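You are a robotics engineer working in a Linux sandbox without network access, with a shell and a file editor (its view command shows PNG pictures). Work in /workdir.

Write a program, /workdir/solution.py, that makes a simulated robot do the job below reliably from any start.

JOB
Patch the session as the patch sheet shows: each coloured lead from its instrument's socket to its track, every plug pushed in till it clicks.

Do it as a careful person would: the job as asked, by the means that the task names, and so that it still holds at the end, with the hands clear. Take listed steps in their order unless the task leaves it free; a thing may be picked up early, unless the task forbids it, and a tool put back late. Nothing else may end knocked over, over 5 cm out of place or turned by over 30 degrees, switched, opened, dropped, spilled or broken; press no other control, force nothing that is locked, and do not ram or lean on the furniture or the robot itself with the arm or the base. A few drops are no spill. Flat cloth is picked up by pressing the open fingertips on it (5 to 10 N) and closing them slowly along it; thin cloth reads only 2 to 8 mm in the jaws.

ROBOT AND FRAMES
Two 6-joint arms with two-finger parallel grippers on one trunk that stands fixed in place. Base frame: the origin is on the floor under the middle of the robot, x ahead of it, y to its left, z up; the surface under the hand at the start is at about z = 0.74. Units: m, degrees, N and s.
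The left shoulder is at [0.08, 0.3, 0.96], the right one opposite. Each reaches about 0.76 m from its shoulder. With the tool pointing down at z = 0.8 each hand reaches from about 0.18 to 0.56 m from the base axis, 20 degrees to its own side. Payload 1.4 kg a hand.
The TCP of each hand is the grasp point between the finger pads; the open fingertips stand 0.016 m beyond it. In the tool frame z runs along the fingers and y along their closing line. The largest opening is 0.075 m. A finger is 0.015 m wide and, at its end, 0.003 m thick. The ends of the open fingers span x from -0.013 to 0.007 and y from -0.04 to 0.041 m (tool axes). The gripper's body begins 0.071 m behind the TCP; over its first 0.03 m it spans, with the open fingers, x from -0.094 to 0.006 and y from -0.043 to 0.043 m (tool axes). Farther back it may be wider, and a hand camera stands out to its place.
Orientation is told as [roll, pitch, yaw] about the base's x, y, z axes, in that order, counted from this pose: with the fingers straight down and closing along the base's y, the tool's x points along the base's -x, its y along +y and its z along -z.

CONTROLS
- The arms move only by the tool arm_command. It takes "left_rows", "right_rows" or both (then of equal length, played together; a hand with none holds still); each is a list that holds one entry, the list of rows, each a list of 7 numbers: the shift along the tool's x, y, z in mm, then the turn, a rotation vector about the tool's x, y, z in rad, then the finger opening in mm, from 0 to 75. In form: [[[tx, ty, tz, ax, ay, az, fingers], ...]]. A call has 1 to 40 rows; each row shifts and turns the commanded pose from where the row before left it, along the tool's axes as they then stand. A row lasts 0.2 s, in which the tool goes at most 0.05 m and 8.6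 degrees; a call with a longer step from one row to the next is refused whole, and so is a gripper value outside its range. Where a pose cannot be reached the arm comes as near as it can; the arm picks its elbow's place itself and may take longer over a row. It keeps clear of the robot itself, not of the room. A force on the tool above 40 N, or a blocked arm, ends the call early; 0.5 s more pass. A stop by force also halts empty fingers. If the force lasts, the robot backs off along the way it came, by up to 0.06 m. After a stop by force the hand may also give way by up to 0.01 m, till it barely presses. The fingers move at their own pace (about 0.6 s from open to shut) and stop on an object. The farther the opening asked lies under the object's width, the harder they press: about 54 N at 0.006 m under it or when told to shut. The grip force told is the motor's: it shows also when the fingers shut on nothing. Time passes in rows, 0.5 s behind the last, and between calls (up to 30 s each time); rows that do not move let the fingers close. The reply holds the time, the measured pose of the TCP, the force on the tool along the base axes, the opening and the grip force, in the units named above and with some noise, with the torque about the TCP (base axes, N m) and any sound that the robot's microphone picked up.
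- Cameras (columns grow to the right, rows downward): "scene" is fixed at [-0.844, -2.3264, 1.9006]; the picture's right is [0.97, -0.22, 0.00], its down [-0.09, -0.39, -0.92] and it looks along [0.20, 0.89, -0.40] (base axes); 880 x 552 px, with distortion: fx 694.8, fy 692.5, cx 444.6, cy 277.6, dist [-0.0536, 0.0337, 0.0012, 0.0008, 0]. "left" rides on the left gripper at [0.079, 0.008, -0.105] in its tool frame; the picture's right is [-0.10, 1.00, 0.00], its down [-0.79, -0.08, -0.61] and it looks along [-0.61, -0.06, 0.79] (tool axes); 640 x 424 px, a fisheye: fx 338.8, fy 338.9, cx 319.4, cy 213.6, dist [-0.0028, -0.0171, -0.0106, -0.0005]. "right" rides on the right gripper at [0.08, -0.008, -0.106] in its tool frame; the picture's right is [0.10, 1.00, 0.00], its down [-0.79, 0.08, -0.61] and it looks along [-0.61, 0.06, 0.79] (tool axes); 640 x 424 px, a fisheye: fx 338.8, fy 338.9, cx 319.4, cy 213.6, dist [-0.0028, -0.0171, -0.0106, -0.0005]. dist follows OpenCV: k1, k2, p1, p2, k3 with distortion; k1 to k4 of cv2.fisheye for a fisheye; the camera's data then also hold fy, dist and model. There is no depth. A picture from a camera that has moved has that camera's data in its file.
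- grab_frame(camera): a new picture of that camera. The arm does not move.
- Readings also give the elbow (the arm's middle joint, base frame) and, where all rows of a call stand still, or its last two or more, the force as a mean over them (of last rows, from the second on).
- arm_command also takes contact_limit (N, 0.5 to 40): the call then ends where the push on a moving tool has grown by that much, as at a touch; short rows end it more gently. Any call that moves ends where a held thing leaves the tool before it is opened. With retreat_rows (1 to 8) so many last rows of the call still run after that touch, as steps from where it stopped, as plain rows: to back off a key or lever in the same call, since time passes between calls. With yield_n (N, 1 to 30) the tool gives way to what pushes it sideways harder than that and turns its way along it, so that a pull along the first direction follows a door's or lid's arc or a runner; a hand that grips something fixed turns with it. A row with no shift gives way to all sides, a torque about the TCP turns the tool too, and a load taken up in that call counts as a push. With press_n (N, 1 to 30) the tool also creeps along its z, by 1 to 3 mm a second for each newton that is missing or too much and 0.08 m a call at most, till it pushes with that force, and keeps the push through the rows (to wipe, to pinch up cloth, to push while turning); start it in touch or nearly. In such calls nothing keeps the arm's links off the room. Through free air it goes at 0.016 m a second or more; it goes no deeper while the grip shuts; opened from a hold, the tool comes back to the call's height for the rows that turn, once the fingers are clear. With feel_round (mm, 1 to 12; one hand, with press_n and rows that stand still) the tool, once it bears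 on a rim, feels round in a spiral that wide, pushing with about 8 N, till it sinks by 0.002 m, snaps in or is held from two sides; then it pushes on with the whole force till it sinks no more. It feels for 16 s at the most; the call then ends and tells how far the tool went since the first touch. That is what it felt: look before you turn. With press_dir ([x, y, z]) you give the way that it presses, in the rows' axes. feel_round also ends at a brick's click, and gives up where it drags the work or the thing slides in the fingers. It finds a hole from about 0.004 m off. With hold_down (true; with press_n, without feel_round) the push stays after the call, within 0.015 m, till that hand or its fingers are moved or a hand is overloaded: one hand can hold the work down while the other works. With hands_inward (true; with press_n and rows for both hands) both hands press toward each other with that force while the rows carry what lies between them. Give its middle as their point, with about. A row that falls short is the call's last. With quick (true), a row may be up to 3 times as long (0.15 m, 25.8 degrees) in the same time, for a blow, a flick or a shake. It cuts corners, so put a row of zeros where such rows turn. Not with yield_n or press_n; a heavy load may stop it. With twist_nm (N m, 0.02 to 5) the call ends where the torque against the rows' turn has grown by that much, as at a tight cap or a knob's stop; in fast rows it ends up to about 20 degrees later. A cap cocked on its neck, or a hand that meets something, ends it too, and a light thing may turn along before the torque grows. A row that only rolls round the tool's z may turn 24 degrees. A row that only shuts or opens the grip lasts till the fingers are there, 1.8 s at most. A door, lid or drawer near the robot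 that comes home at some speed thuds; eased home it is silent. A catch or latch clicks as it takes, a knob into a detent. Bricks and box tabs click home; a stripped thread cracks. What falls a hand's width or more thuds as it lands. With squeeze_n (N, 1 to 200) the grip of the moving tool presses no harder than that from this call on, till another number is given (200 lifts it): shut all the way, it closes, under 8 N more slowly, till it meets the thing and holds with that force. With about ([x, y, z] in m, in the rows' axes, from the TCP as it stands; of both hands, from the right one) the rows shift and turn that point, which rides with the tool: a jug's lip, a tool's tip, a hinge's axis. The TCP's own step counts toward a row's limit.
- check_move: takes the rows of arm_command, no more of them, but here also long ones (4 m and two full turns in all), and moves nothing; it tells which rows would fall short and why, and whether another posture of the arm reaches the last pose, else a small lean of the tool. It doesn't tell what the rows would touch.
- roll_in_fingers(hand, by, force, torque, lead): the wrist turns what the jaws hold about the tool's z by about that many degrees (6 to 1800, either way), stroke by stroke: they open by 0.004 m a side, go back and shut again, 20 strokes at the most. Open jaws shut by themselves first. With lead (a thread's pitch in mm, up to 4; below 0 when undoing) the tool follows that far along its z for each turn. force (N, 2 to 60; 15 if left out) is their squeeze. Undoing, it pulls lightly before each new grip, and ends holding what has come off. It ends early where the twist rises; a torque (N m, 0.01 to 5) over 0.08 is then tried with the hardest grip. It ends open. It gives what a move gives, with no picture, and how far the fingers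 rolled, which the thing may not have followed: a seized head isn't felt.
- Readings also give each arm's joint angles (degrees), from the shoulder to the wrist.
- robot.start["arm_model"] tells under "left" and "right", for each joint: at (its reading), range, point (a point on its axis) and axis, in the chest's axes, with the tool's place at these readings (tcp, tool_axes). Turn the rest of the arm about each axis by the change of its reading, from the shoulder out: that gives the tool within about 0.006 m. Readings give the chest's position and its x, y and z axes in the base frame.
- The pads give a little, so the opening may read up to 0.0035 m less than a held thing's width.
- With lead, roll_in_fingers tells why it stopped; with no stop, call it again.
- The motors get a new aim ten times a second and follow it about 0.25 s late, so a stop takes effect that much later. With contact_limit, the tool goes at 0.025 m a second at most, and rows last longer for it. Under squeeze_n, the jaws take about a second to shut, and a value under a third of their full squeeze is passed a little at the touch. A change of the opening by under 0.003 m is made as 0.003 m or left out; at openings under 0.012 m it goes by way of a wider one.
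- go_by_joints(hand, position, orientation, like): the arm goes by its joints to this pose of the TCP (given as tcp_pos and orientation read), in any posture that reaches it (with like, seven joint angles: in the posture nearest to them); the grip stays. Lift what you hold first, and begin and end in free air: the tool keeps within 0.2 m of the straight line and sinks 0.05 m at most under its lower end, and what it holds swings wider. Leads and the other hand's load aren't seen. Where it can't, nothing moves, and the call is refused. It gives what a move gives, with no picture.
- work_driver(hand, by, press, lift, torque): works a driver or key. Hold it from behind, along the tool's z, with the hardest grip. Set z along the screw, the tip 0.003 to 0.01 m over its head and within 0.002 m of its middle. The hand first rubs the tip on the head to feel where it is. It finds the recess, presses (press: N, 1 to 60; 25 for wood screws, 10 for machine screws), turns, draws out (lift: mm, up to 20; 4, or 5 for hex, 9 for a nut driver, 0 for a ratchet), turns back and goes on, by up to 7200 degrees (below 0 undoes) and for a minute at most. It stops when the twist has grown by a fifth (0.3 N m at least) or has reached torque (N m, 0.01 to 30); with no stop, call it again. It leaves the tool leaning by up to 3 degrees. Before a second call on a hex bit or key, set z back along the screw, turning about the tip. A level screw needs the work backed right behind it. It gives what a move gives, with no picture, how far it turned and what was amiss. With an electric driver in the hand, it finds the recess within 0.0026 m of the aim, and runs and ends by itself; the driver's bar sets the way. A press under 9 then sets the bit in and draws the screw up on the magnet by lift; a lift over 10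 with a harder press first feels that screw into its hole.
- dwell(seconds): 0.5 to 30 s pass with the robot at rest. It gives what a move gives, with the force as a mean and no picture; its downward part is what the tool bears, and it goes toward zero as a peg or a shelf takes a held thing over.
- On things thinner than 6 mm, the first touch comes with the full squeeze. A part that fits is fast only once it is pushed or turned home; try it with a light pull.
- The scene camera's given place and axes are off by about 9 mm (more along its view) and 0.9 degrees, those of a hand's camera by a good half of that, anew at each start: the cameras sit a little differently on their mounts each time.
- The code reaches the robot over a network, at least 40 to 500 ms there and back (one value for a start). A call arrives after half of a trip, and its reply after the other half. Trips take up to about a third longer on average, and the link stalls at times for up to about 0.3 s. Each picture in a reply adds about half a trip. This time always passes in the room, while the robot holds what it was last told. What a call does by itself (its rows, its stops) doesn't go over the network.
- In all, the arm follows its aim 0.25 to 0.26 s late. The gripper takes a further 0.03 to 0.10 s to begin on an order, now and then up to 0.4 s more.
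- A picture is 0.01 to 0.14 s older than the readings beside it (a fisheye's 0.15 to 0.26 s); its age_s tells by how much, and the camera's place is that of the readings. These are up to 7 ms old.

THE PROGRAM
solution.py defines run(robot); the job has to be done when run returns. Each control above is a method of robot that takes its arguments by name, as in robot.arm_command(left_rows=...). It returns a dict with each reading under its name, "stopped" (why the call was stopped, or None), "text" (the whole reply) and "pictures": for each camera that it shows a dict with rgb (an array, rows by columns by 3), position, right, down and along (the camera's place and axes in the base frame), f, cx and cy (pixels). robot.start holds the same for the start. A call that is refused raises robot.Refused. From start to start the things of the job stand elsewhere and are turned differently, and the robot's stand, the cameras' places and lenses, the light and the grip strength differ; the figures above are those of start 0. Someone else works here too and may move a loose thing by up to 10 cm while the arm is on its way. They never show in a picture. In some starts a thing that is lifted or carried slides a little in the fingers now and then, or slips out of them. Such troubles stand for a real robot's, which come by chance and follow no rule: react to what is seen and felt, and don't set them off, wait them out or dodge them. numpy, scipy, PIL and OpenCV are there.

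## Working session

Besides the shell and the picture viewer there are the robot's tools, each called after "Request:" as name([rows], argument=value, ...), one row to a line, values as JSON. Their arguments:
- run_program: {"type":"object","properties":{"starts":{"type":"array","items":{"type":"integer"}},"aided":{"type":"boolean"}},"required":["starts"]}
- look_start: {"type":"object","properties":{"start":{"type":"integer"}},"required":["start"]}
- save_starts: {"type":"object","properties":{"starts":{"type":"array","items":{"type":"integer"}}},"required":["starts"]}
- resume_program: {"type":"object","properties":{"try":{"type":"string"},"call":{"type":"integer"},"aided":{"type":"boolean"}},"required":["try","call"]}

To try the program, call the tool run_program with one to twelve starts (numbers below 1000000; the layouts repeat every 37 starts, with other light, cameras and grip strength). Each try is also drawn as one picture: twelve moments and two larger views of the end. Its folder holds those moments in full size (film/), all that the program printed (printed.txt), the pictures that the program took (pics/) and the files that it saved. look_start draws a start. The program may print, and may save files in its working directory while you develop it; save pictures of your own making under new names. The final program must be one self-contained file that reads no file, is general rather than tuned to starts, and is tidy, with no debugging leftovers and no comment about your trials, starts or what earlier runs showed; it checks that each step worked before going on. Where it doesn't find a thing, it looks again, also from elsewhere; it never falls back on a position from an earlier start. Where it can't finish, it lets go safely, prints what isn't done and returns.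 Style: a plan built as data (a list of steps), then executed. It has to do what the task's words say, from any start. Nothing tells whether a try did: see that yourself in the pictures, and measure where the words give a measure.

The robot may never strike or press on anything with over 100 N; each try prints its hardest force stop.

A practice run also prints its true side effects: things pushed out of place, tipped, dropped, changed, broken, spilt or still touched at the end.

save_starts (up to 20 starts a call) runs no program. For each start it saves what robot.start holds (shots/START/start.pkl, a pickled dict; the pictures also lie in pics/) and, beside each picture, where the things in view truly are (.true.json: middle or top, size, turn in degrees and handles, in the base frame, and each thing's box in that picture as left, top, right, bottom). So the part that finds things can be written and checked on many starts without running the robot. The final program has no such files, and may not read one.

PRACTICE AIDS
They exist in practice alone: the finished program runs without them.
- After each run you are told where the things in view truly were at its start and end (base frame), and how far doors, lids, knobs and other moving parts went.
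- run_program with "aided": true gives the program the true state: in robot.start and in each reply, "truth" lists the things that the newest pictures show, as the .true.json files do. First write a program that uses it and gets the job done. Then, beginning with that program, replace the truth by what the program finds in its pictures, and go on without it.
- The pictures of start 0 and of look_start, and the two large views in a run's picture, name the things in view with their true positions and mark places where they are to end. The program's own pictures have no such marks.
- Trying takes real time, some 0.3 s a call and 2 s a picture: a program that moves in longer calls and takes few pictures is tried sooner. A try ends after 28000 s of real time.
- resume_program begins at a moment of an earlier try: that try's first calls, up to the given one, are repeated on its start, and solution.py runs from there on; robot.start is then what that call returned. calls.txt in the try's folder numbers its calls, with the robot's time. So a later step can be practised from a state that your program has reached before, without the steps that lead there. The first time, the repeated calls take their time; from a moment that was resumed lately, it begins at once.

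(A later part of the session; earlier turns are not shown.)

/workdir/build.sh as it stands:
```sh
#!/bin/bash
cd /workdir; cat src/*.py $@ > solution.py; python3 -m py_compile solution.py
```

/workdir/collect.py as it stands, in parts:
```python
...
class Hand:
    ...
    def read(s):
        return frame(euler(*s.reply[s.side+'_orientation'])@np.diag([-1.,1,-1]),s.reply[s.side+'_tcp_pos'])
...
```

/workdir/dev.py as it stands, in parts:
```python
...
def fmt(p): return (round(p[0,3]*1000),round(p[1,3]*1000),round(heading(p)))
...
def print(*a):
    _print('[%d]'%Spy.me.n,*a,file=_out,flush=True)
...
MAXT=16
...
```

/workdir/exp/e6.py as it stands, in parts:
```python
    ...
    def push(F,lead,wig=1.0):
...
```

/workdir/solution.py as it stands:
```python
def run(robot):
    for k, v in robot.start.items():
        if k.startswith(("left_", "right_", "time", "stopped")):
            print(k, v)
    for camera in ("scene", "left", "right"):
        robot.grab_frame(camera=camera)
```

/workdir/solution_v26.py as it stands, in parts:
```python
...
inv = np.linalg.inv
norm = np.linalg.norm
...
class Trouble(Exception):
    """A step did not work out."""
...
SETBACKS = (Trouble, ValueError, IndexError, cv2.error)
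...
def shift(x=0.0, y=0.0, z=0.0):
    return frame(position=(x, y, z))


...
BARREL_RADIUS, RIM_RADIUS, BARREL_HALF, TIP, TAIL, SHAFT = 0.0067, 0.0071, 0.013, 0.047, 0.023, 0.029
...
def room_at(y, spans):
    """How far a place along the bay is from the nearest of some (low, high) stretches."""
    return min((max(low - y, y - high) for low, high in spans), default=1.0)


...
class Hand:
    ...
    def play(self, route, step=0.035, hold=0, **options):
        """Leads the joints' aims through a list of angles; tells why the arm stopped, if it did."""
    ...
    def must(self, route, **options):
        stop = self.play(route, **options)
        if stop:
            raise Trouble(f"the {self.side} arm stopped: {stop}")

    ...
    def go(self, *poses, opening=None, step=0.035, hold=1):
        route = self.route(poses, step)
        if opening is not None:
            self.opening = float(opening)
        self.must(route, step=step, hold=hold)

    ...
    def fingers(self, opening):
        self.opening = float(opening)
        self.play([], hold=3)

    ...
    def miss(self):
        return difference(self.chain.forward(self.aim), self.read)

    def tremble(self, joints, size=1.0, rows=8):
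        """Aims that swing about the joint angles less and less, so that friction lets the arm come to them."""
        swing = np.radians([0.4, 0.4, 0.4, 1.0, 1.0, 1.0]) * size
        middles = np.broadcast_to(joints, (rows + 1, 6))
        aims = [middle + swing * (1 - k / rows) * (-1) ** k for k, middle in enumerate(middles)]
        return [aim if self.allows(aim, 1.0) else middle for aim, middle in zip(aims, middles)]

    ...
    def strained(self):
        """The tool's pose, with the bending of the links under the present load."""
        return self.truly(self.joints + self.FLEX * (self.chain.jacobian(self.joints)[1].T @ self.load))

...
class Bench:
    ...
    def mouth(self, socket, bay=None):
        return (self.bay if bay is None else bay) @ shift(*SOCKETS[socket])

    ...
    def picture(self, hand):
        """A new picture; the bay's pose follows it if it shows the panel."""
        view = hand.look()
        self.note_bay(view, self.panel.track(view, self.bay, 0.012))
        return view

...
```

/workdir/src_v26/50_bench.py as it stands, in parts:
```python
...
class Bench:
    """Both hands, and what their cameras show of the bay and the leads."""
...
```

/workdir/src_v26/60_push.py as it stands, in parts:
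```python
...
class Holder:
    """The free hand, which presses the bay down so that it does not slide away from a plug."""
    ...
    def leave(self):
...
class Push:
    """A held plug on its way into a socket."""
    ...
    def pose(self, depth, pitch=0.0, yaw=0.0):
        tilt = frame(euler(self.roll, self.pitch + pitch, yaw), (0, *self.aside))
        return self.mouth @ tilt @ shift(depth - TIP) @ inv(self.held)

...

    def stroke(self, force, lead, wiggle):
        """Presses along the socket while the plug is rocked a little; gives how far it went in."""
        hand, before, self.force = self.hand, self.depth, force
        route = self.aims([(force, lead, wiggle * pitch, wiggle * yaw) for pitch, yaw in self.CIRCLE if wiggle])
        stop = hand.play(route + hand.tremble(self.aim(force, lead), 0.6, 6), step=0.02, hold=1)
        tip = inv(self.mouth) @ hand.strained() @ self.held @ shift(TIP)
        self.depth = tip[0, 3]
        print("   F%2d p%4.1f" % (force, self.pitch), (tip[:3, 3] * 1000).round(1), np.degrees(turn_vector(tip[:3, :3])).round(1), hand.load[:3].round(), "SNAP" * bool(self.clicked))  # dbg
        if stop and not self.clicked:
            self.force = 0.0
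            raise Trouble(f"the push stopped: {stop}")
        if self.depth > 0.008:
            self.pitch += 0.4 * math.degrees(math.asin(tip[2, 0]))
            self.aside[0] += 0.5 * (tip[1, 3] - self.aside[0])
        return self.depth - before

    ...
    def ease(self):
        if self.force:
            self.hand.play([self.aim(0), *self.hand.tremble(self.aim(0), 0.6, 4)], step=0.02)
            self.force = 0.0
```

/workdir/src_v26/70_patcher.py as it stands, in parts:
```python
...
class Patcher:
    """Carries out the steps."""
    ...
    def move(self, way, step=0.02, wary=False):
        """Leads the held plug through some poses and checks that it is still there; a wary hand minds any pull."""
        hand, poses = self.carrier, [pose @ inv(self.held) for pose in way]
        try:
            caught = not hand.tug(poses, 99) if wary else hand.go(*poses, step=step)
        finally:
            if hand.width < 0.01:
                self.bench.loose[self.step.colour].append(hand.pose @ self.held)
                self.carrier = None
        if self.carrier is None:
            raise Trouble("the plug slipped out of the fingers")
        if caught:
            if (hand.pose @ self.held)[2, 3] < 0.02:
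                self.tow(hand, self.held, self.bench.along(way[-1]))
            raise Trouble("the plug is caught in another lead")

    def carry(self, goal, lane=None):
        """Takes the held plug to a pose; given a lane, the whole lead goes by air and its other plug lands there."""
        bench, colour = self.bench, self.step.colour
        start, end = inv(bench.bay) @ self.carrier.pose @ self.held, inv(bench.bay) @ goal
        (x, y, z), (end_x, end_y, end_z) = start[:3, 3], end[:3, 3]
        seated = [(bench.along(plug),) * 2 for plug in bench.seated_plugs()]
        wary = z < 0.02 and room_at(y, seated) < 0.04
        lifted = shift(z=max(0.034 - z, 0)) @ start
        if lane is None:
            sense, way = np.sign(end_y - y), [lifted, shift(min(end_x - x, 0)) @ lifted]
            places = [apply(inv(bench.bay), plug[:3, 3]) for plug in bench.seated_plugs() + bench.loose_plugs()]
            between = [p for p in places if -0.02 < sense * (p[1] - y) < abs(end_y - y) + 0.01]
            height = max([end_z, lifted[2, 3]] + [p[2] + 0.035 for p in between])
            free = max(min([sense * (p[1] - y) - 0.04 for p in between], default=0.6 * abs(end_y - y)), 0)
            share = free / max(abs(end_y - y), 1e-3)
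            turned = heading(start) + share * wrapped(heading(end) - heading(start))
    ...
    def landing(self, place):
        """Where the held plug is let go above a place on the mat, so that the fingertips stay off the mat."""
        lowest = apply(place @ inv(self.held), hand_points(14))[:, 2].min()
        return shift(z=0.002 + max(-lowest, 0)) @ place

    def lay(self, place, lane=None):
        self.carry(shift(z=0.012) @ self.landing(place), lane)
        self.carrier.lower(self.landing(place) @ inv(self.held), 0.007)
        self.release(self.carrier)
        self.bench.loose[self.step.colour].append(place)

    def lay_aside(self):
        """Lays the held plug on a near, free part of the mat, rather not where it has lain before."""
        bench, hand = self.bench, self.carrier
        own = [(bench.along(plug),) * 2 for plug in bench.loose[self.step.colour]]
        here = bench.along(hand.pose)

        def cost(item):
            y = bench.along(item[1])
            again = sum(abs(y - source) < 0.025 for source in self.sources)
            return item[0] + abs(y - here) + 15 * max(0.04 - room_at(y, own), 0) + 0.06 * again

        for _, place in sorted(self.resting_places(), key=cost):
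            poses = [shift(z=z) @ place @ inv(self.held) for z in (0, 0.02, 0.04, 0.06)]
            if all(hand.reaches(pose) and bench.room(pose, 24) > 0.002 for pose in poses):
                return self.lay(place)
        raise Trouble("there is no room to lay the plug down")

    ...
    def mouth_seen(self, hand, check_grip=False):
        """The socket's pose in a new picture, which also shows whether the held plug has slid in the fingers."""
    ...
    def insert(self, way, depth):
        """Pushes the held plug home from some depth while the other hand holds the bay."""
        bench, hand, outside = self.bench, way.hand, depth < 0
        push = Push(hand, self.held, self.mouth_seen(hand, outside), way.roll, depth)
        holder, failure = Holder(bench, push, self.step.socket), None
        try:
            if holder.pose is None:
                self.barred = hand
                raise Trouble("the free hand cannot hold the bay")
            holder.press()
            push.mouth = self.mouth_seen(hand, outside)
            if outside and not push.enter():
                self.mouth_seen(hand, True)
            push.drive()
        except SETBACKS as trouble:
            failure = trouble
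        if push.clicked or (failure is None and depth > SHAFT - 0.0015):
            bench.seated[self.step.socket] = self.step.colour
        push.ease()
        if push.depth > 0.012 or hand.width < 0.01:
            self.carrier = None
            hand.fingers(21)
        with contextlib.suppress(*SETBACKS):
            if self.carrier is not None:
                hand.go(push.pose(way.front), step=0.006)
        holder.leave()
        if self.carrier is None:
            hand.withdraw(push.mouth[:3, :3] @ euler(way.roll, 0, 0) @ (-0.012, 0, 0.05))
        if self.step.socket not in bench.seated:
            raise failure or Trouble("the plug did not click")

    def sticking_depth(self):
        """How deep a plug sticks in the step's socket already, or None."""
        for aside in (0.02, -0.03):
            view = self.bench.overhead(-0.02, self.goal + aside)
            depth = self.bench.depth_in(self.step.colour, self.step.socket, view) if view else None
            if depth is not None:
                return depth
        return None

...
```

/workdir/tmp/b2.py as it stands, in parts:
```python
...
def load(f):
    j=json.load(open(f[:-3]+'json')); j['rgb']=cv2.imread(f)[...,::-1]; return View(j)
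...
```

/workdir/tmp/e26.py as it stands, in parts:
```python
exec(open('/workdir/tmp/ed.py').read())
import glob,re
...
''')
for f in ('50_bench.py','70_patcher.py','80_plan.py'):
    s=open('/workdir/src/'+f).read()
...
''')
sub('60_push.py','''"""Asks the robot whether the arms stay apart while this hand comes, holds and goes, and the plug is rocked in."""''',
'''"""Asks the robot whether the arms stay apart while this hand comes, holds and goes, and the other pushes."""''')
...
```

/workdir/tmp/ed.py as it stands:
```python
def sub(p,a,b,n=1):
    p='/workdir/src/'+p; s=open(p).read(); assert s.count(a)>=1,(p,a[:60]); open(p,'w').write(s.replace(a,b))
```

```bash
cd /workdir; cp solution_v26.py solution.py; cat > tmp/e27.py <<'EOF'
exec(open('/workdir/tmp/ed.py').read())
sub('60_push.py','''    def stroke(self, force, lead, wiggle):''','''    def tip(self):
        """The pose of the plug's tip against the socket's mouth."""
        return inv(self.mouth) @ self.hand.strained() @ self.held @ shift(TIP)

    def stroke(self, force, lead, wiggle):''')
sub('60_push.py','''        tip = inv(self.mouth) @ hand.strained() @ self.held @ shift(TIP)
''','''        tip = self.tip()
''')
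sub('70_patcher.py','''        push = Push(hand, self.held, self.mouth_seen(hand, outside), way.roll, depth)
        holder, failure = Holder(bench, push, self.step.socket), None
        try:
            if holder.pose is None:''','''        push = Push(hand, self.held, bench.mouth(self.step.socket), way.roll, depth)
        holder, failure = Holder(bench, push, self.step.socket), None
        try:
            push.mouth = self.mouth_seen(hand, outside)
            if holder.pose is None:''')
sub('70_patcher.py','''        if push.depth > 0.012 or hand.width < 0.01:
            self.carrier = None
            hand.fingers(21)
        with contextlib.suppress(*SETBACKS):
            if self.carrier is not None:
                hand.go(push.pose(way.front), step=0.006)
        holder.leave()
''','''        if not outside or push.depth > 0.012 or hand.width < 0.01 or not self.comes_free(push, depth):
            self.carrier = None
            hand.fingers(21)
        holder.leave()
''')
sub('70_patcher.py','''    def sticking_depth(self):''','''    def comes_free(self, push, front):
        """Draws a plug back from its socket; tells whether it came out, and stops pulling if it did not."""
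        bench, hand = self.bench, push.hand
        with contextlib.suppress(*SETBACKS):
            hand.go(push.pose(front), step=0.006)
            hand.must(hand.tremble(hand.aim), step=0.02, hold=1)
        push.mouth = bench.mouth(self.step.socket, bench.picture(hand).bay)
        print("  comes_free", push.tip()[:3, 3] * 1000, hand.miss()[:3] * 1000, hand.load[:3].round())  # dbg
        if push.tip()[0, 3] < -0.001 and (norm(hand.miss()[:3]) < 0.008 or norm(hand.load[:3]) < 3.2):
            return True
        hand.play([hand.joints], step=0.02, hold=1)
        return False

    def sticking_depth(self):''')
sub('70_patcher.py','''    def carry(self, goal, lane=None):''','''    def carry(self, goal, lane=None, wary=False):''')
sub('70_patcher.py','''        wary = z < 0.02 and room_at(y, seated) < 0.04
''','''        wary = wary or (z < 0.02 and room_at(y, seated) < 0.04)
''')
sub('70_patcher.py','''    def lay(self, place, lane=None):
        self.carry(shift(z=0.012) @ self.landing(place), lane)''','''    def lay(self, place, lane=None, wary=False):
        self.carry(shift(z=0.012) @ self.landing(place), lane, wary)''')
sub('70_patcher.py','''                return self.lay(place)
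''','''                return self.lay(place, wary=True)
''')
sub('70_patcher.py','''raise Trouble("the plug is caught in another lead")''','''raise Trouble("something holds the plug back")''')
EOF
python3 tmp/e27.py; sed -n '/def insert/,/def sticking_depth/p' src/70_patcher.py; cat runs/029_start35767/pics/526_right.json | cut -c1-60; cat runs/028_start35767/pics/519_right.json | cut -c1-60;  cat tmp/sum.sh
```

```text
    def insert(self, way, depth):
        """Pushes the held plug home from some depth while the other hand holds the bay."""
        bench, hand, outside = self.bench, way.hand, depth < 0
        push = Push(hand, self.held, bench.mouth(self.step.socket), way.roll, depth)
        holder, failure = Holder(bench, push, self.step.socket), None
        try:
            push.mouth = self.mouth_seen(hand, outside)
            if holder.pose is None:
                self.barred = hand
                raise Trouble("the free hand cannot hold the bay")
            holder.press()
            push.mouth = self.mouth_seen(hand, outside)
            if outside and not push.enter():
                self.mouth_seen(hand, True)
            push.drive()
        except SETBACKS as trouble:
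            failure = trouble
        if push.clicked or (failure is None and depth > SHAFT - 0.0015):
            bench.seated[self.step.socket] = self.step.colour
        push.ease()
        if not outside or push.depth > 0.012 or hand.width < 0.01 or not self.comes_free(push, depth):
            self.carrier = None
            hand.fingers(21)
        holder.leave()
        if self.carrier is None:
            hand.withdraw(push.mouth[:3, :3] @ euler(way.roll, 0, 0) @ (-0.012, 0, 0.05))
        if self.step.socket not in bench.seated:
            raise failure or Trouble("the plug did not click")

    def comes_free(self, push, front):
        """Draws a plug back from its socket; tells whether it came out, and stops pulling if it did not."""
        bench, hand = self.bench, push.hand
        with contextlib.suppress(*SETBACKS):
            hand.go(push.pose(front), step=0.006)
            hand.must(hand.tremble(hand.aim), step=0.02, hold=1)
        push.mouth = bench.mouth(self.step.socket, bench.picture(hand).bay)
        print("  comes_free", push.tip()[:3, 3] * 1000, hand.miss()[:3] * 1000, hand.load[:3].round())  # dbg
        if push.tip()[0, 3] < -0.001 and (norm(hand.miss()[:3]) < 0.008 or norm(hand.load[:3]) < 3.2):
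            return True
        hand.play([hand.joints], step=0.02, hold=1)
        return False

    def sticking_depth(self):
{"position": [0.3186, -0.0543, 0.8202], "right": [-0.0377, 0
{"position": [0.3338, -0.0571, 0.8237], "right": [-0.051, 0.
#!/bin/bash
# troubles of a run
grep -E "^\[[0-9]+\] (\w+ plug into [a-z ]+[0-9]:|Not done|Giving|END|inspect)|!!|rearrange|resync" $1/log.txt | grep -v "head pan" | sed 's/plug into //; s/instrument socket /U/; s/track /L/; s/(the readings are from.*//; s/the force on the tool passed its limit/force/' | cut -c1-${2:-130}
```

```bash
cd /workdir; python3 - <<'EOF'
exec(open('/workdir/tmp/ed.py').read())
sub('70_patcher.py','''if not outside or push.depth > 0.012 or hand.width < 0.01 or not self.comes_free(push, depth):''','''if not outside or push.depth > 0.012 or not self.comes_free(push, depth):''')
sub('70_patcher.py','''        if push.tip()[0, 3] < -0.001 and (norm(hand.miss()[:3]) < 0.008 or norm(hand.load[:3]) < 3.2):
            return True
''','''        pulling = norm(hand.miss()[:3]) > 0.008 and norm(hand.load[:3]) > 3.2
        if push.tip()[0, 3] < -0.001 and hand.width > 0.01 and not pulling:
            return True
''')
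EOF
cat > inject.py <<'EOF'

STEPS=6; MAXT=30
import random,os
RND=random.Random(os.urandom(8)); MODES=['a','b','c','d','b','d']; RND.shuffle(MODES); SEEN={}; STATE={}
_drive=Push.drive
def drive(self):
    P=Patcher.me; key=P.step
    if key in SEEN or self.depth>0.012: return _drive(self)
    mode=SEEN[key]=MODES[len(SEEN)%6]
    if mode!='a':
        for f in (4,4,6,6):
            if self.depth<0.012: self.stroke(f,0.004,1.0)
    print('INJECT',mode,key,'depth',round(self.depth*1000,1),'bay',fmt(P.bench.bay))
    STATE['mode']=mode
    if mode!='c': self.depth=min(self.depth,0.0115)
    raise Trouble('aborted for the test')
Push.drive=drive
_free=Patcher.comes_free
def comes_free(self,push,front):
    if STATE.get('mode')=='d':
        STATE.clear()
        with contextlib.suppress(Trouble): push.hand.go(push.pose(front),step=0.006)
        print('INJECT unchecked', push.hand.miss()[:3]*1000, push.hand.load[:3]); return True
    ok=_free(self,push,front); print('INJECT free',ok); return ok
Patcher.comes_free=comes_free
_seen=Patcher.mouth_seen
def mouth_seen(self,hand,check_grip=False):
    if STATE.get('mode')=='c' and sys._getframe(1).f_code.co_name=='insert':
        STATE.clear(); print('INJECT early'); raise Trouble('aborted early for the test')
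    return _seen(self,hand,check_grip)
Patcher.mouth_seen=mouth_seen
_cb=Bench.check_bay
def check_bay(self):
    _cb(self); print('INJECT bay after',fmt(self.bay))
Bench.check_bay=check_bay
EOF
./build.sh dev.py inject.py && python3 -c "import solution"
```

```text
(no output)
```

Request:
run_program(starts=[35767,12,10,1,5,0], aided=false)

```text
start 35767: the program ran to its end; ended at 2217 s after 941 calls; force stops 0; side effects: none; picture: runs/032_start35767/film.png
truly, at the start (base frame, m): red jack lead middle [0.385, 0.122, 0.751]; red jack plug middle [0.487, 0.141, 0.755], turned -92.0 degrees; red jack plug middle [0.486, 0.097, 0.755], turned -92.0 degrees; orange jack lead middle [0.398, -0.496, 0.751]; orange jack plug middle [0.5, -0.473, 0.755], turned -90.0 degrees; orange jack plug middle [0.5, -0.517, 0.755], turned -90.0 degrees; yellow jack lead middle [0.338, -0.041, 0.751]; yellow jack plug middle [0.44, -0.018, 0.755], turned -90.0 degrees; yellow jack plug middle [0.44, -0.062, 0.755], turned -90.0 degrees; green jack lead middle [0.338, -0.28, 0.751]; green jack plug middle [0.44, -0.258, 0.755], turned -90.0 degrees; green jack plug middle [0.44, -0.302, 0.755], turned -90.0 degrees; blue jack lead middle [0.388, 0.215, 0.751]; blue jack plug middle [0.491, 0.233, 0.755], turned -92.0 degrees; blue jack plug middle [0.489, 0.189, 0.755], turned -92.0 degrees; purple jack lead middle [0.398, -0.591, 0.751]
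truly, at the end (base frame, m): red jack lead middle [0.385, 0.122, 0.751]; red jack plug middle [0.487, 0.141, 0.755], turned -92.0 degrees; red jack plug middle [0.486, 0.097, 0.755], turned -92.0 degrees; orange jack lead middle [0.398, -0.494, 0.751]; orange jack plug middle [0.501, -0.473, 0.755], turned -90.0 degrees; orange jack plug middle [0.499, -0.518, 0.755], turned -91.0 degrees; yellow jack lead middle [0.402, -0.164, 0.792]; yellow jack plug middle [0.497, -0.173, 0.824], turned -90.0 degrees; yellow jack plug middle [0.499, -0.148, 0.782], turned -90.0 degrees; green jack lead middle [0.4, -0.256, 0.787]; green jack plug middle [0.499, -0.223, 0.824], turned -90.0 degrees; green jack plug middle [0.498, -0.298, 0.782], turned -90.0 degrees; blue jack lead middle [0.399, -0.243, 0.79]; blue jack plug middle [0.498, -0.198, 0.782], turned -90.0 degrees; blue jack plug middle [0.498, -0.273, 0.824], turned -90.0 degrees; purple jack lead middle [0.398, -0.59, 0.751]

start 12: the program ran to its end; ended at 2168 s after 889 calls; force stops 0; side effects: none; picture: runs/032_start12/film.png
truly, at the start (base frame, m): red jack lead middle [0.278, 0.01, 0.751]; red jack plug middle [0.38, 0.032, 0.755], turned -90.0 degrees; red jack plug middle [0.38, -0.012, 0.755], turned -89.0 degrees; orange jack lead middle [0.298, -0.595, 0.751]; orange jack plug middle [0.4, -0.573, 0.755], turned -90.0 degrees; orange jack plug middle [0.4, -0.617, 0.755], turned -90.0 degrees; yellow jack lead middle [0.238, -0.14, 0.751]; yellow jack plug middle [0.34, -0.118, 0.755], turned -90.0 degrees; yellow jack plug middle [0.34, -0.162, 0.755], turned -90.0 degrees; green jack lead middle [0.238, -0.38, 0.751]; green jack plug middle [0.34, -0.358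, 0.755], turned -90.0 degrees; green jack plug middle [0.34, -0.402, 0.755], turned -90.0 degrees; blue jack lead middle [0.277, 0.102, 0.751]; blue jack plug middle [0.379, 0.124, 0.755], turned -90.0 degrees; blue jack plug middle [0.379, 0.08, 0.755], turned -89.0 degrees; purple jack lead middle [0.298, -0.69, 0.751]
truly, at the end (base frame, m): red jack lead middle [0.278, 0.01, 0.751]; red jack plug middle [0.38, 0.032, 0.755], turned -90.0 degrees; red jack plug middle [0.38, -0.012, 0.755], turned -89.0 degrees; orange jack lead middle [0.298, -0.596, 0.751]; orange jack plug middle [0.401, -0.573, 0.755], turned -89.0 degrees; orange jack plug middle [0.4, -0.618, 0.755], turned -91.0 degrees; yellow jack lead middle [0.301, -0.261, 0.793]; yellow jack plug middle [0.398, -0.273, 0.824], turned -90.0 degrees; yellow jack plug middle [0.399, -0.248, 0.782], turned -90.0 degrees; green jack lead middle [0.302, -0.355, 0.781]; green jack plug middle [0.398, -0.323, 0.824], turned -90.0 degrees; green jack plug middle [0.399, -0.398, 0.782], turned -90.0 degrees; blue jack lead middle [0.3, -0.344, 0.789]; blue jack plug middle [0.399, -0.298, 0.782], turned -90.0 degrees; blue jack plug middle [0.399, -0.373, 0.824], turned -91.0 degrees; purple jack lead middle [0.299, -0.692, 0.751]

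start 10: the program ran to its end; ended at 1731 s after 783 calls; force stops 0; side effects: none; picture: runs/032_start10/film.png
truly, at the start (base frame, m): red jack lead middle [0.267, 0.204, 0.751]; red jack plug middle [0.367, 0.23, 0.755], turned -87.0 degrees; red jack plug middle [0.369, 0.187, 0.755], turned -87.0 degrees; orange jack lead middle [0.298, -0.396, 0.751]; orange jack plug middle [0.4, -0.373, 0.755], turned -90.0 degrees; orange jack plug middle [0.4, -0.417, 0.755], turned -90.0 degrees; yellow jack lead middle [0.238, 0.059, 0.751]; yellow jack plug middle [0.34, 0.082, 0.755], turned -90.0 degrees; yellow jack plug middle [0.34, 0.038, 0.755], turned -90.0 degrees; green jack lead middle [0.238, -0.18, 0.751]; green jack plug middle [0.34, -0.158, 0.755], turned -90.0 degrees; green jack plug middle [0.34, -0.202, 0.755], turned -90.0 degrees; blue jack lead middle [0.262, 0.296, 0.751]; blue jack plug middle [0.363, 0.322, 0.755], turned -87.0 degrees; blue jack plug middle [0.365, 0.278, 0.755], turned -87.0 degrees; purple jack lead middle [0.298, -0.491, 0.751]
truly, at the end (base frame, m): red jack lead middle [0.267, 0.204, 0.751]; red jack plug middle [0.367, 0.23, 0.755], turned -87.0 degrees; red jack plug middle [0.369, 0.187, 0.755], turned -87.0 degrees; orange jack lead middle [0.298, -0.396, 0.751]; orange jack plug middle [0.4, -0.373, 0.755], turned -90.0 degrees; orange jack plug middle [0.4, -0.417, 0.755], turned -90.0 degrees; yellow jack lead middle [0.3, -0.061, 0.793]; yellow jack plug middle [0.397, -0.073, 0.824], turned -90.0 degrees; yellow jack plug middle [0.397, -0.048, 0.782], turned -90.0 degrees; green jack lead middle [0.303, -0.155, 0.797]; green jack plug middle [0.398, -0.198, 0.782],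 turned -90.0 degrees; green jack plug middle [0.398, -0.123, 0.824], turned -90.0 degrees; blue jack lead middle [0.298, -0.143, 0.79]; blue jack plug middle [0.398, -0.098, 0.782], turned -90.0 degrees; blue jack plug middle [0.397, -0.173, 0.824], turned -90.0 degrees; purple jack lead middle [0.299, -0.49, 0.751]

start 1: the program ran to its end; ended at 1568 s after 640 calls; force stops 0; side effects: none; picture: runs/032_start1/film.png
truly, at the start (base frame, m): red jack lead middle [0.36, 0.034, 0.751]; red jack plug middle [0.464, 0.034, 0.755], turned -102.0 degrees; red jack plug middle [0.455, -0.009, 0.755], turned -102.0 degrees; orange jack lead middle [0.398, -0.595, 0.751]; orange jack plug middle [0.5, -0.573, 0.755], turned -90.0 degrees; orange jack plug middle [0.5, -0.617, 0.755], turned -90.0 degrees; yellow jack lead middle [0.338, -0.14, 0.751]; yellow jack plug middle [0.44, -0.118, 0.755], turned -90.0 degrees; yellow jack plug middle [0.44, -0.162, 0.755], turned -90.0 degrees; green jack lead middle [0.338, -0.38, 0.751]; green jack plug middle [0.44, -0.358, 0.755], turned -90.0 degrees; green jack plug middle [0.44, -0.402, 0.755], turned -90.0 degrees; blue jack lead middle [0.38, 0.124, 0.751]; blue jack plug middle [0.484, 0.124, 0.755], turned -102.0 degrees; blue jack plug middle [0.475, 0.081, 0.755], turned -102.0 degrees; purple jack lead middle [0.398, -0.69, 0.751]
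truly, at the end (base frame, m): red jack lead middle [0.36, 0.034, 0.751]; red jack plug middle [0.464, 0.034, 0.755], turned -102.0 degrees; red jack plug middle [0.455, -0.009, 0.755], turned -102.0 degrees; orange jack lead middle [0.398, -0.594, 0.751]; orange jack plug middle [0.501, -0.573, 0.755], turned -90.0 degrees; orange jack plug middle [0.5, -0.617, 0.755], turned -91.0 degrees; yellow jack lead middle [0.4, -0.26, 0.794]; yellow jack plug middle [0.497, -0.273, 0.824], turned -90.0 degrees; yellow jack plug middle [0.497, -0.248, 0.782], turned -90.0 degrees; green jack lead middle [0.397, -0.355, 0.799]; green jack plug middle [0.497, -0.323, 0.824], turned -90.0 degrees; green jack plug middle [0.497, -0.398, 0.782], turned -90.0 degrees; blue jack lead middle [0.397, -0.345, 0.797]; blue jack plug middle [0.497, -0.298, 0.782], turned -90.0 degrees; blue jack plug middle [0.497, -0.373, 0.824], turned -91.0 degrees; purple jack lead middle [0.398, -0.69, 0.751]

start 5: the program ran to its end; ended at 1500 s after 662 calls; force stops 0; side effects: none; picture: runs/032_start5/film.png
truly, at the start (base frame, m): red jack lead middle [0.329, 0.218, 0.751]; red jack plug middle [0.432, 0.233, 0.755], turned -94.0 degrees; red jack plug middle [0.429, 0.189, 0.755], turned -93.0 degrees; orange jack lead middle [0.348, -0.396, 0.751]; orange jack plug middle [0.45, -0.373, 0.755], turned -90.0 degrees; orange jack plug middle [0.45, -0.417, 0.755], turned -90.0 degrees; yellow jack lead middle [0.288, 0.059, 0.751]; yellow jack plug middle [0.39, 0.082, 0.755], turned -90.0 degrees; yellow jack plug middle [0.39, 0.038, 0.755], turned -90.0 degrees; green jack lead middle [0.288, -0.18, 0.751]; green jack plug middle [0.39, -0.158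, 0.755], turned -90.0 degrees; green jack plug middle [0.39, -0.202, 0.755], turned -90.0 degrees; blue jack lead middle [0.334, 0.31, 0.751]; blue jack plug middle [0.438, 0.325, 0.755], turned -94.0 degrees; blue jack plug middle [0.435, 0.281, 0.755], turned -93.0 degrees; purple jack lead middle [0.348, -0.491, 0.751]
truly, at the end (base frame, m): red jack lead middle [0.329, 0.218, 0.751]; red jack plug middle [0.432, 0.233, 0.755], turned -94.0 degrees; red jack plug middle [0.429, 0.189, 0.755], turned -93.0 degrees; orange jack lead middle [0.348, -0.395, 0.751]; orange jack plug middle [0.45, -0.373, 0.755], turned -90.0 degrees; orange jack plug middle [0.45, -0.417, 0.755], turned -90.0 degrees; yellow jack lead middle [0.349, -0.061, 0.794]; yellow jack plug middle [0.447, -0.073, 0.824], turned -90.0 degrees; yellow jack plug middle [0.447, -0.048, 0.782], turned -90.0 degrees; green jack lead middle [0.348, -0.157, 0.792]; green jack plug middle [0.448, -0.123, 0.824], turned -90.0 degrees; green jack plug middle [0.447, -0.198, 0.782], turned -90.0 degrees; blue jack lead middle [0.351, -0.151, 0.787]; blue jack plug middle [0.448, -0.098, 0.782], turned -90.0 degrees; blue jack plug middle [0.448, -0.173, 0.824], turned -91.0 degrees; purple jack lead middle [0.348, -0.49, 0.751]

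start 0: the program ran to its end; ended at 1468 s after 599 calls; force stops 0; side effects: none; picture: runs/032_start0/film.png
truly, at the start (base frame, m): red jack lead middle [0.387, 0.155, 0.751]; red jack plug middle [0.49, 0.173, 0.755], turned -92.0 degrees; red jack plug middle [0.488, 0.129, 0.755], turned -92.0 degrees; orange jack lead middle [0.398, -0.446, 0.751]; orange jack plug middle [0.5, -0.423, 0.755], turned -90.0 degrees; orange jack plug middle [0.5, -0.467, 0.755], turned -90.0 degrees; yellow jack lead middle [0.338, 0.009, 0.751]; yellow jack plug middle [0.44, 0.032, 0.755], turned -90.0 degrees; yellow jack plug middle [0.44, -0.012, 0.755], turned -90.0 degrees; green jack lead middle [0.338, -0.23, 0.751]; green jack plug middle [0.44, -0.208, 0.755], turned -90.0 degrees; green jack plug middle [0.44, -0.252, 0.755], turned -90.0 degrees; blue jack lead middle [0.39, 0.247, 0.751]; blue jack plug middle [0.493, 0.265, 0.755], turned -92.0 degrees; blue jack plug middle [0.492, 0.221, 0.755], turned -92.0 degrees; purple jack lead middle [0.398, -0.541, 0.751]
truly, at the end (base frame, m): red jack lead middle [0.387, 0.155, 0.751]; red jack plug middle [0.49, 0.173, 0.755], turned -92.0 degrees; red jack plug middle [0.488, 0.129, 0.755], turned -92.0 degrees; orange jack lead middle [0.399, -0.446, 0.751]; orange jack plug middle [0.501, -0.423, 0.755], turned -90.0 degrees; orange jack plug middle [0.5, -0.467, 0.755], turned -90.0 degrees; yellow jack lead middle [0.4, -0.111, 0.794]; yellow jack plug middle [0.497, -0.123, 0.824], turned -90.0 degrees; yellow jack plug middle [0.497, -0.098, 0.782], turned -90.0 degrees; green jack lead middle [0.397, -0.209, 0.794]; green jack plug middle [0.497, -0.173, 0.824],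 turned -90.0 degrees; green jack plug middle [0.497, -0.248, 0.782], turned -90.0 degrees; blue jack lead middle [0.403, -0.185, 0.798]; blue jack plug middle [0.497, -0.148, 0.782], turned 90.0 degrees; blue jack plug middle [0.497, -0.223, 0.824], turned 89.0 degrees; purple jack lead middle [0.398, -0.541, 0.751]
```

```bash
cd /workdir; for r in runs/032_*; do echo == $r; grep -E "INJECT|comes_free|plug into [a-z ]+[0-9]:|END|inspect|!!|held_back" $r/log.txt | sed 's/plug into //; s/instrument socket /U/; s/track /L/; s/INJECT //' | grep -v "aborted for" | cut -c1-110; done
```

```text
== runs/032_start0
[87] d green L6 depth 13.7 bay (0, 0, 0)
[89] unchecked [-0.2  0.1 -2.1] [ 0.3 -1.  -1.6]
[106] bay after (0, 0, 0)
[175] a green U5 depth 8.2 bay (1, 0, 0)
[179]   comes_free [-16.2  -0.2   0.5] [ 1.2 -0.4  0.4] [-0. -1. -1.]
[179] free True
[198] bay after (2, -1, 0)
[267] b blue L4 depth 14.0 bay (1, 1, 0)
[271]   comes_free [-17.    3.2  -1.1] [-0.   1.  -0.6] [ 0.  0. -0.]
[271] free True
[292] bay after (2, -1, 0)
[363] c blue U6 depth 13.8 bay (2, -1, 0)
[372] bay after (2, -1, 0)
[381] early
[383] blue U6: aborted early for the test
[386] bay after (2, -1, 0)
[441] b yellow L3 depth 13.3 bay (2, 1, 0)
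[445]   comes_free [-17.8   0.1  -0.4] [-0.4  0.2 -1. ] [ 0.  1. -0.]
[445] free True
[462] bay after (3, -1, 0)
[529] d yellow U4 depth 13.1 bay (3, -1, 0)
[531] unchecked [ 0.4  1.8 -1.1] [1.1 0.9 0. ]
[552] bay after (3, -1, 0)
[598] inspect []
[599] END calls 599 pics 112 bay (3, 0, 0) seated 6
== runs/032_start1
[83] a green L6 depth 8.5 bay (0, 0, 0)
[87]   comes_free [-17.3   1.8   0.4] [-0.4 -0.1  0.7] [-0.  1.  1.]
[87] free True
[104] bay after (0, 0, 0)
[172] b green U5 depth 12.6 bay (1, 0, 0)
[176]   comes_free [-16.4   0.1   0.1] [ 1.2 -0.6  0.8] [-0. -1. -1.]
[176] free True
[195] bay after (1, -1, 0)
[273] d blue L4 depth 13.8 bay (2, 0, 0)
[275] unchecked [-1.8 -1.8 -0.1] [ 1.  -0.3 -1.3]
[296] bay after (1, 0, 0)
[393] b blue U6 depth 14.1 bay (2, -1, 0)
[397]   comes_free [-18.8  -0.5  -0.6] [-1.7  0.7  0. ] [ 0.  0. -0.]
[397] free True
[422] bay after (1, 0, 0)
[493] c yellow L3 depth 13.3 bay (2, 0, 0)
[502] bay after (2, 0, 0)
[511] early
[513] yellow L3: aborted early for the test
[516] bay after (2, -1, 0)
[570] d yellow U4 depth 13.6 bay (3, -1, 0)
[572] unchecked [-1.1  0.8 -0.8] [ 1.4  0.  -0.6]
[593] bay after (2, -1, 0)
[639] inspect []
[640] END calls 640 pics 113 bay (3, 0, 0) seated 6
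== runs/032_start10
[98] b green L6 depth 13.9 bay (1, 1, 0)
[102]   comes_free [-17.   -3.5  -0.5] [ 0.1 -1.3 -0.3] [ 0. -0. -1.]
[102] free True
[122] bay after (1, -1, 0)
[245] a green U5 depth 7.0 bay (0, 1, 0)
[249]   comes_free [-17.1   0.3   0.4] [ 0.3 -0.3  0.4] [ 1.  0. -1.]
[249] free True
[270] bay after (1, -1, 0)
[346] b blue L4 depth 12.7 bay (1, 0, 0)
[350]   comes_free [-12.9   3.9  -1.4] [-0.9  1.9 -0.7] [-0. -0. -1.]
[350] free True
[371] bay after (2, -1, 0)
[515] d blue U6 depth 12.3 bay (2, 0, 0)
[517] unchecked [-0.7  0.5 -0.1] [-0.4  1.2 -0.3]
[538] bay after (3, -1, 0)
[639] c yellow L3 depth 12.5 bay (3, 0, 0)
[648] bay after (3, -1, 0)
[658] early
[660] yellow L3: aborted early for the test
[663] bay after (3, -1, 0)
[716] d yellow U4 depth 14.7 bay (3, 0, 0)
[718] unchecked [ 0.9 -0.5 -0.1] [1.1 0.9 0.7]
[739] bay after (4, -1, 0)
[782] inspect []
[783] END calls 783 pics 121 bay (3, 0, 0) seated 6
== runs/032_start12
[97] c green L6 depth 15.3 bay (1, 0, 0)
[106] bay after (0, 0, 0)
[115] early
[117] green L6: aborted early for the test
[120] bay after (0, 0, 0)
[173] d green U5 depth 15.6 bay (1, 0, 0)
[175] unchecked [2.6 0.2 0.8] [ 1.1  0.  -0.4]
[194] bay after (1, 0, 0)
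[271] b blue L4 depth 14.1 bay (2, -1, 0)
[275]   comes_free [-11.   -1.3  -1. ] [ 1.1 -0.5 -0.8] [ 0. -1. -0.]
[275] free True
[296] bay after (1, 0, 0)
[495]   comes_free [-16.2   1.6   1.5] [1.1 1.2 1. ] [ 0. -1. -1.]
[495] free True
[498] blue U6: the plug has slid in the fingers
[520] bay after (2, 0, 0)
[601] b blue U6 depth 15.6 bay (2, -1, 0)
[605]   comes_free [-17.6   0.9  -0.9] [-0.7  0.1 -0.9] [ 1. -0. -0.]
[605] free True
[631] bay after (2, 0, 0)
[724] a yellow L3 depth 8.7 bay (3, -1, 0)
[728]   comes_free [-18.7  -2.2  -0.2] [-1.7 -0.8 -0.2] [-0. -1.  1.]
[728] free True
[746] bay after (3, 0, 0)
[821] d yellow U4 depth 13.2 bay (4, -1, 0)
[823] unchecked [ 1.7 -0.5  2.2] [ 0.9 -0.7  0.7]
[844] bay after (4, -1, 0)
[888] inspect []
[889] END calls 889 pics 134 bay (5, 0, 0) seated 6
== runs/032_start35767
[84] d green L6 depth 14.0 bay (0, 1, 0)
[86] unchecked [-0.2  0.1 -0.6] [ 1.8  0.3 -1.6]
[103] bay after (1, -1, 0)
[171] c green U5 depth 12.8 bay (1, 1, 0)
[180] bay after (1, -1, 0)
[190] early
[192] green U5: aborted early for the test
[195] bay after (1, -2, 0)
[248] a blue L4 depth 6.7 bay (1, 1, 0)
[252]   comes_free [-16.6  -1.6   0.5] [-0.5 -1.9  0.5] [-0.  1.  0.]
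[252] free True
[272] bay after (2, -2, 0)
[446] d blue U6 depth 12.4 bay (3, -1, 0)
[448] unchecked [ 0.3  0.7 -1. ] [ 1.  -0.6  0.1]
[469] bay after (2, -2, 0)
[569] b yellow L3 depth 12.7 bay (2, 1, 0)
[573]   comes_free [-16.7   0.   -0.1] [ 0.3  0.8 -0.3] [ 0. -0. -1.]
[573] free True
[590] bay after (3, -2, 0)
[689] b yellow U4 depth 14.8 bay (3, 0, 0)
[693]   comes_free [-15.5  -1.1   0.8] [1.2 0.4 0.5] [-0.  0. -1.]
[693] free True
[716] bay after (3, -2, 0)
[940] inspect []
[941] END calls 941 pics 140 bay (5, 0, 0) seated 6
== runs/032_start5
[87] b green L6 depth 13.5 bay (0, 0, 0)
[91]   comes_free [-15.7  -2.1   1. ] [ 1.3 -1.3  1.6] [ 0. -0. -0.]
[91] free True
[108] bay after (1, -1, 0)
[178] c green U5 depth 12.2 bay (0, 0, 0)
[187] bay after (1, -1, 0)
[196] early
[198] green U5: aborted early for the test
[201] bay after (2, -2, 0)
[259] d blue L4 depth 12.2 bay (0, 1, 0)
[261] unchecked [-2.2 -1.4  0.2] [ 0.6 -1.3 -0.4]
[282] bay after (2, -1, 0)
[396] d blue U6 depth 12.7 bay (1, 0, 0)
[398] unchecked [-0.4  0.8  0.5] [-0.2  0.2  0. ]
[423] bay after (2, -1, 0)
[497] b yellow L3 depth 12.9 bay (2, 0, 0)
[501]   comes_free [-18.   -1.6  -0.1] [-1.2  0.   0.2] [ 0. -1.  0.]
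[501] free True
[518] bay after (2, -1, 0)
[591] a yellow U4 depth 9.3 bay (3, -1, 0)
[595]   comes_free [-15.7  -0.9   0.2] [0.4 0.8 0. ] [ 1. -0.  0.]
[595] free True
[616] bay after (3, -1, 0)
[661] inspect []
[662] END calls 662 pics 113 bay (3, -1, 0) seated 6
```

```bash
cd /workdir; grep -E "^\[[0-9]+\]    F" runs/032_start0/log.txt | sed -n 5,24p | cut -c1-100
python3 - <<'EOF'
s=open('/workdir/inject.py').read()
a=s.index('STEPS=6'); b=s.index('Push.drive=drive')
s=s[:a]+'''STEPS=4; MAXT=30
import random,os
RND=random.Random(os.urandom(8)); MODES=[('part','b'),('part','d'),('full','b'),('full','d')]; RND.shuffle(MODES); SEEN={}; STATE={}
_drive=Push.drive
class Cut(BaseException): pass
_stroke=Push.stroke
def stroke(self,force,lead,wiggle):
    g=_stroke(self,force,lead,wiggle)
    if STATE.get('cut') and force>=10 and self.depth>0.02: raise Cut()
    return g
Push.stroke=stroke
def drive(self):
    P=Patcher.me; key=P.step
    if key in SEEN or self.depth>0.012: return _drive(self)
    how,mode=SEEN[key]=MODES[len(SEEN)%4]
    STATE['cut']=how=='part'
    try: _drive(self)
    except Cut: pass
    STATE['cut']=False
    print('INJECT',how,mode,key,'depth',round(self.depth*1000,1),'clicked',self.clicked,'bay',fmt(P.bench.bay))
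    self.ease()
    STATE['mode']=mode; STATE['front']=self.depth-0.026; self.clicks=10**6; self.depth=0.0115
    raise Trouble('aborted for the test')
'''+s[b:]
s=s.replace("hand.go(push.pose(front),step=0.006)","hand.go(push.pose(STATE0),step=0.006)").replace("    if STATE.get('mode')=='d':\n","    if STATE.get('mode')=='d':\n        STATE0=STATE['front']\n")
open('/workdir/inject2.py','w').write(s)
EOF
./build.sh dev.py inject2.py && python3 -c "import solution" && tail -32 solution.py | head -22
```

```text
[133]    F 2 p 0.0 [ 8.4  0.4 -0.1] [-0.6  0.  -0.2] [-3. -1.  2.] 
[134]    F 4 p-0.0 [13.2 -0.8  0.2] [-0.6  0.  -0.2] [-4. -1.  0.] 
[135]    F 4 p-0.0 [16.1 -0.8 -0.4] [-0.5  0.6  0. ] [-8. -0.  3.] 
[136]    F 8 p-0.3 [16.7 -1.2 -0.9] [-0.7  0.3 -0.1] [-8. -1. -2.] 
[137]    F11 p-0.4 [17.9 -2.8 -0.8] [-0.6  0.2 -0.2] [-13.  -1.   1.] 
[138]    F14 p-0.5 [18.9 -2.6 -0.7] [-0.5  0.2  0. ] [-15.   0.   2.] 
[139]    F17 p-0.5 [20.9 -3.2 -1.3] [-0.5 -0.1 -0.1] [-14.  -1.  -7.] 
[140]    F20 p-0.5 [24.4 -3.1 -0.5] [-0.3 -0.4 -0. ] [-15.  -0.  -6.] 
[141]    F20 p-0.3 [26.4 -3.  -0.9] [-0.1 -0.1  0.1] [-15.  -0.  -5.] 
[142]    F20 p-0.3 [29.5 -3.  -0.1] [-0.3 -0.3 -0.3] [-15.   1.  -4.] SNAP
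[173]    F 2 p 0.0 [-0.2 -1.6  0.1] [-0.2  0.  -0.2] [-2. -2. -2.] 
[174]    F 2 p 0.0 [ 4.5 -0.8  0.2] [ 0.1  0.1 -0.3] [ 0. -0. -3.] 
[175]    F 2 p 0.0 [ 8.2 -1.4 -0. ] [-0.3  0.3 -0.2] [-0. -0. -3.] 
[226]    F 2 p 0.0 [0.7 0.3 1.6] [-0.5 -0.5 -0. ] [ 1. -1. -1.] 
[227]    F 2 p 0.0 [ 6.4 -0.   0.7] [-0.4 -0.4 -0.3] [-0.  0. -1.] 
[228]    F 2 p 0.0 [12.4 -1.7  0.4] [-0.7 -0.3 -0.5] [-2. -1.  2.] 
[229]    F 4 p 0.1 [16.4 -1.7  0.2] [-0.4 -0.  -0.1] [-2.  0. -2.] 
[230]    F 8 p 0.1 [17.6 -2.5  0.4] [-0.6  0.3 -0.3] [-8. -0.  0.] 
[231]    F11 p 0.0 [20.7 -2.8 -0.6] [-0.4 -0.  -0.2] [-8. -1. -6.] 
[232]    F11 p 0.0 [23.8 -2.7 -0.2] [-0.3 -0.1 -0.2] [-9. -1. -4.] 
def drive(self):
    P=Patcher.me; key=P.step
    if key in SEEN or self.depth>0.012: return _drive(self)
    how,mode=SEEN[key]=MODES[len(SEEN)%4]
    STATE['cut']=how=='part'
    try: _drive(self)
    except Cut: pass
    STATE['cut']=False
    print('INJECT',how,mode,key,'depth',round(self.depth*1000,1),'clicked',self.clicked,'bay',fmt(P.bench.bay))
    self.ease()
    STATE['mode']=mode; STATE['front']=self.depth-0.026; self.clicks=10**6; self.depth=0.0115
    raise Trouble('aborted for the test')
Push.drive=drive
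_free=Patcher.comes_free
def comes_free(self,push,front):
    if STATE.get('mode')=='d':
        STATE0=STATE['front']
        STATE.clear()
        with contextlib.suppress(Trouble): push.hand.go(push.pose(STATE0),step=0.006)
        print('INJECT unchecked', push.hand.miss()[:3]*1000, push.hand.load[:3]); return True
    ok=_free(self,push,front); print('INJECT free',ok); return ok
Patcher.comes_free=comes_free
```

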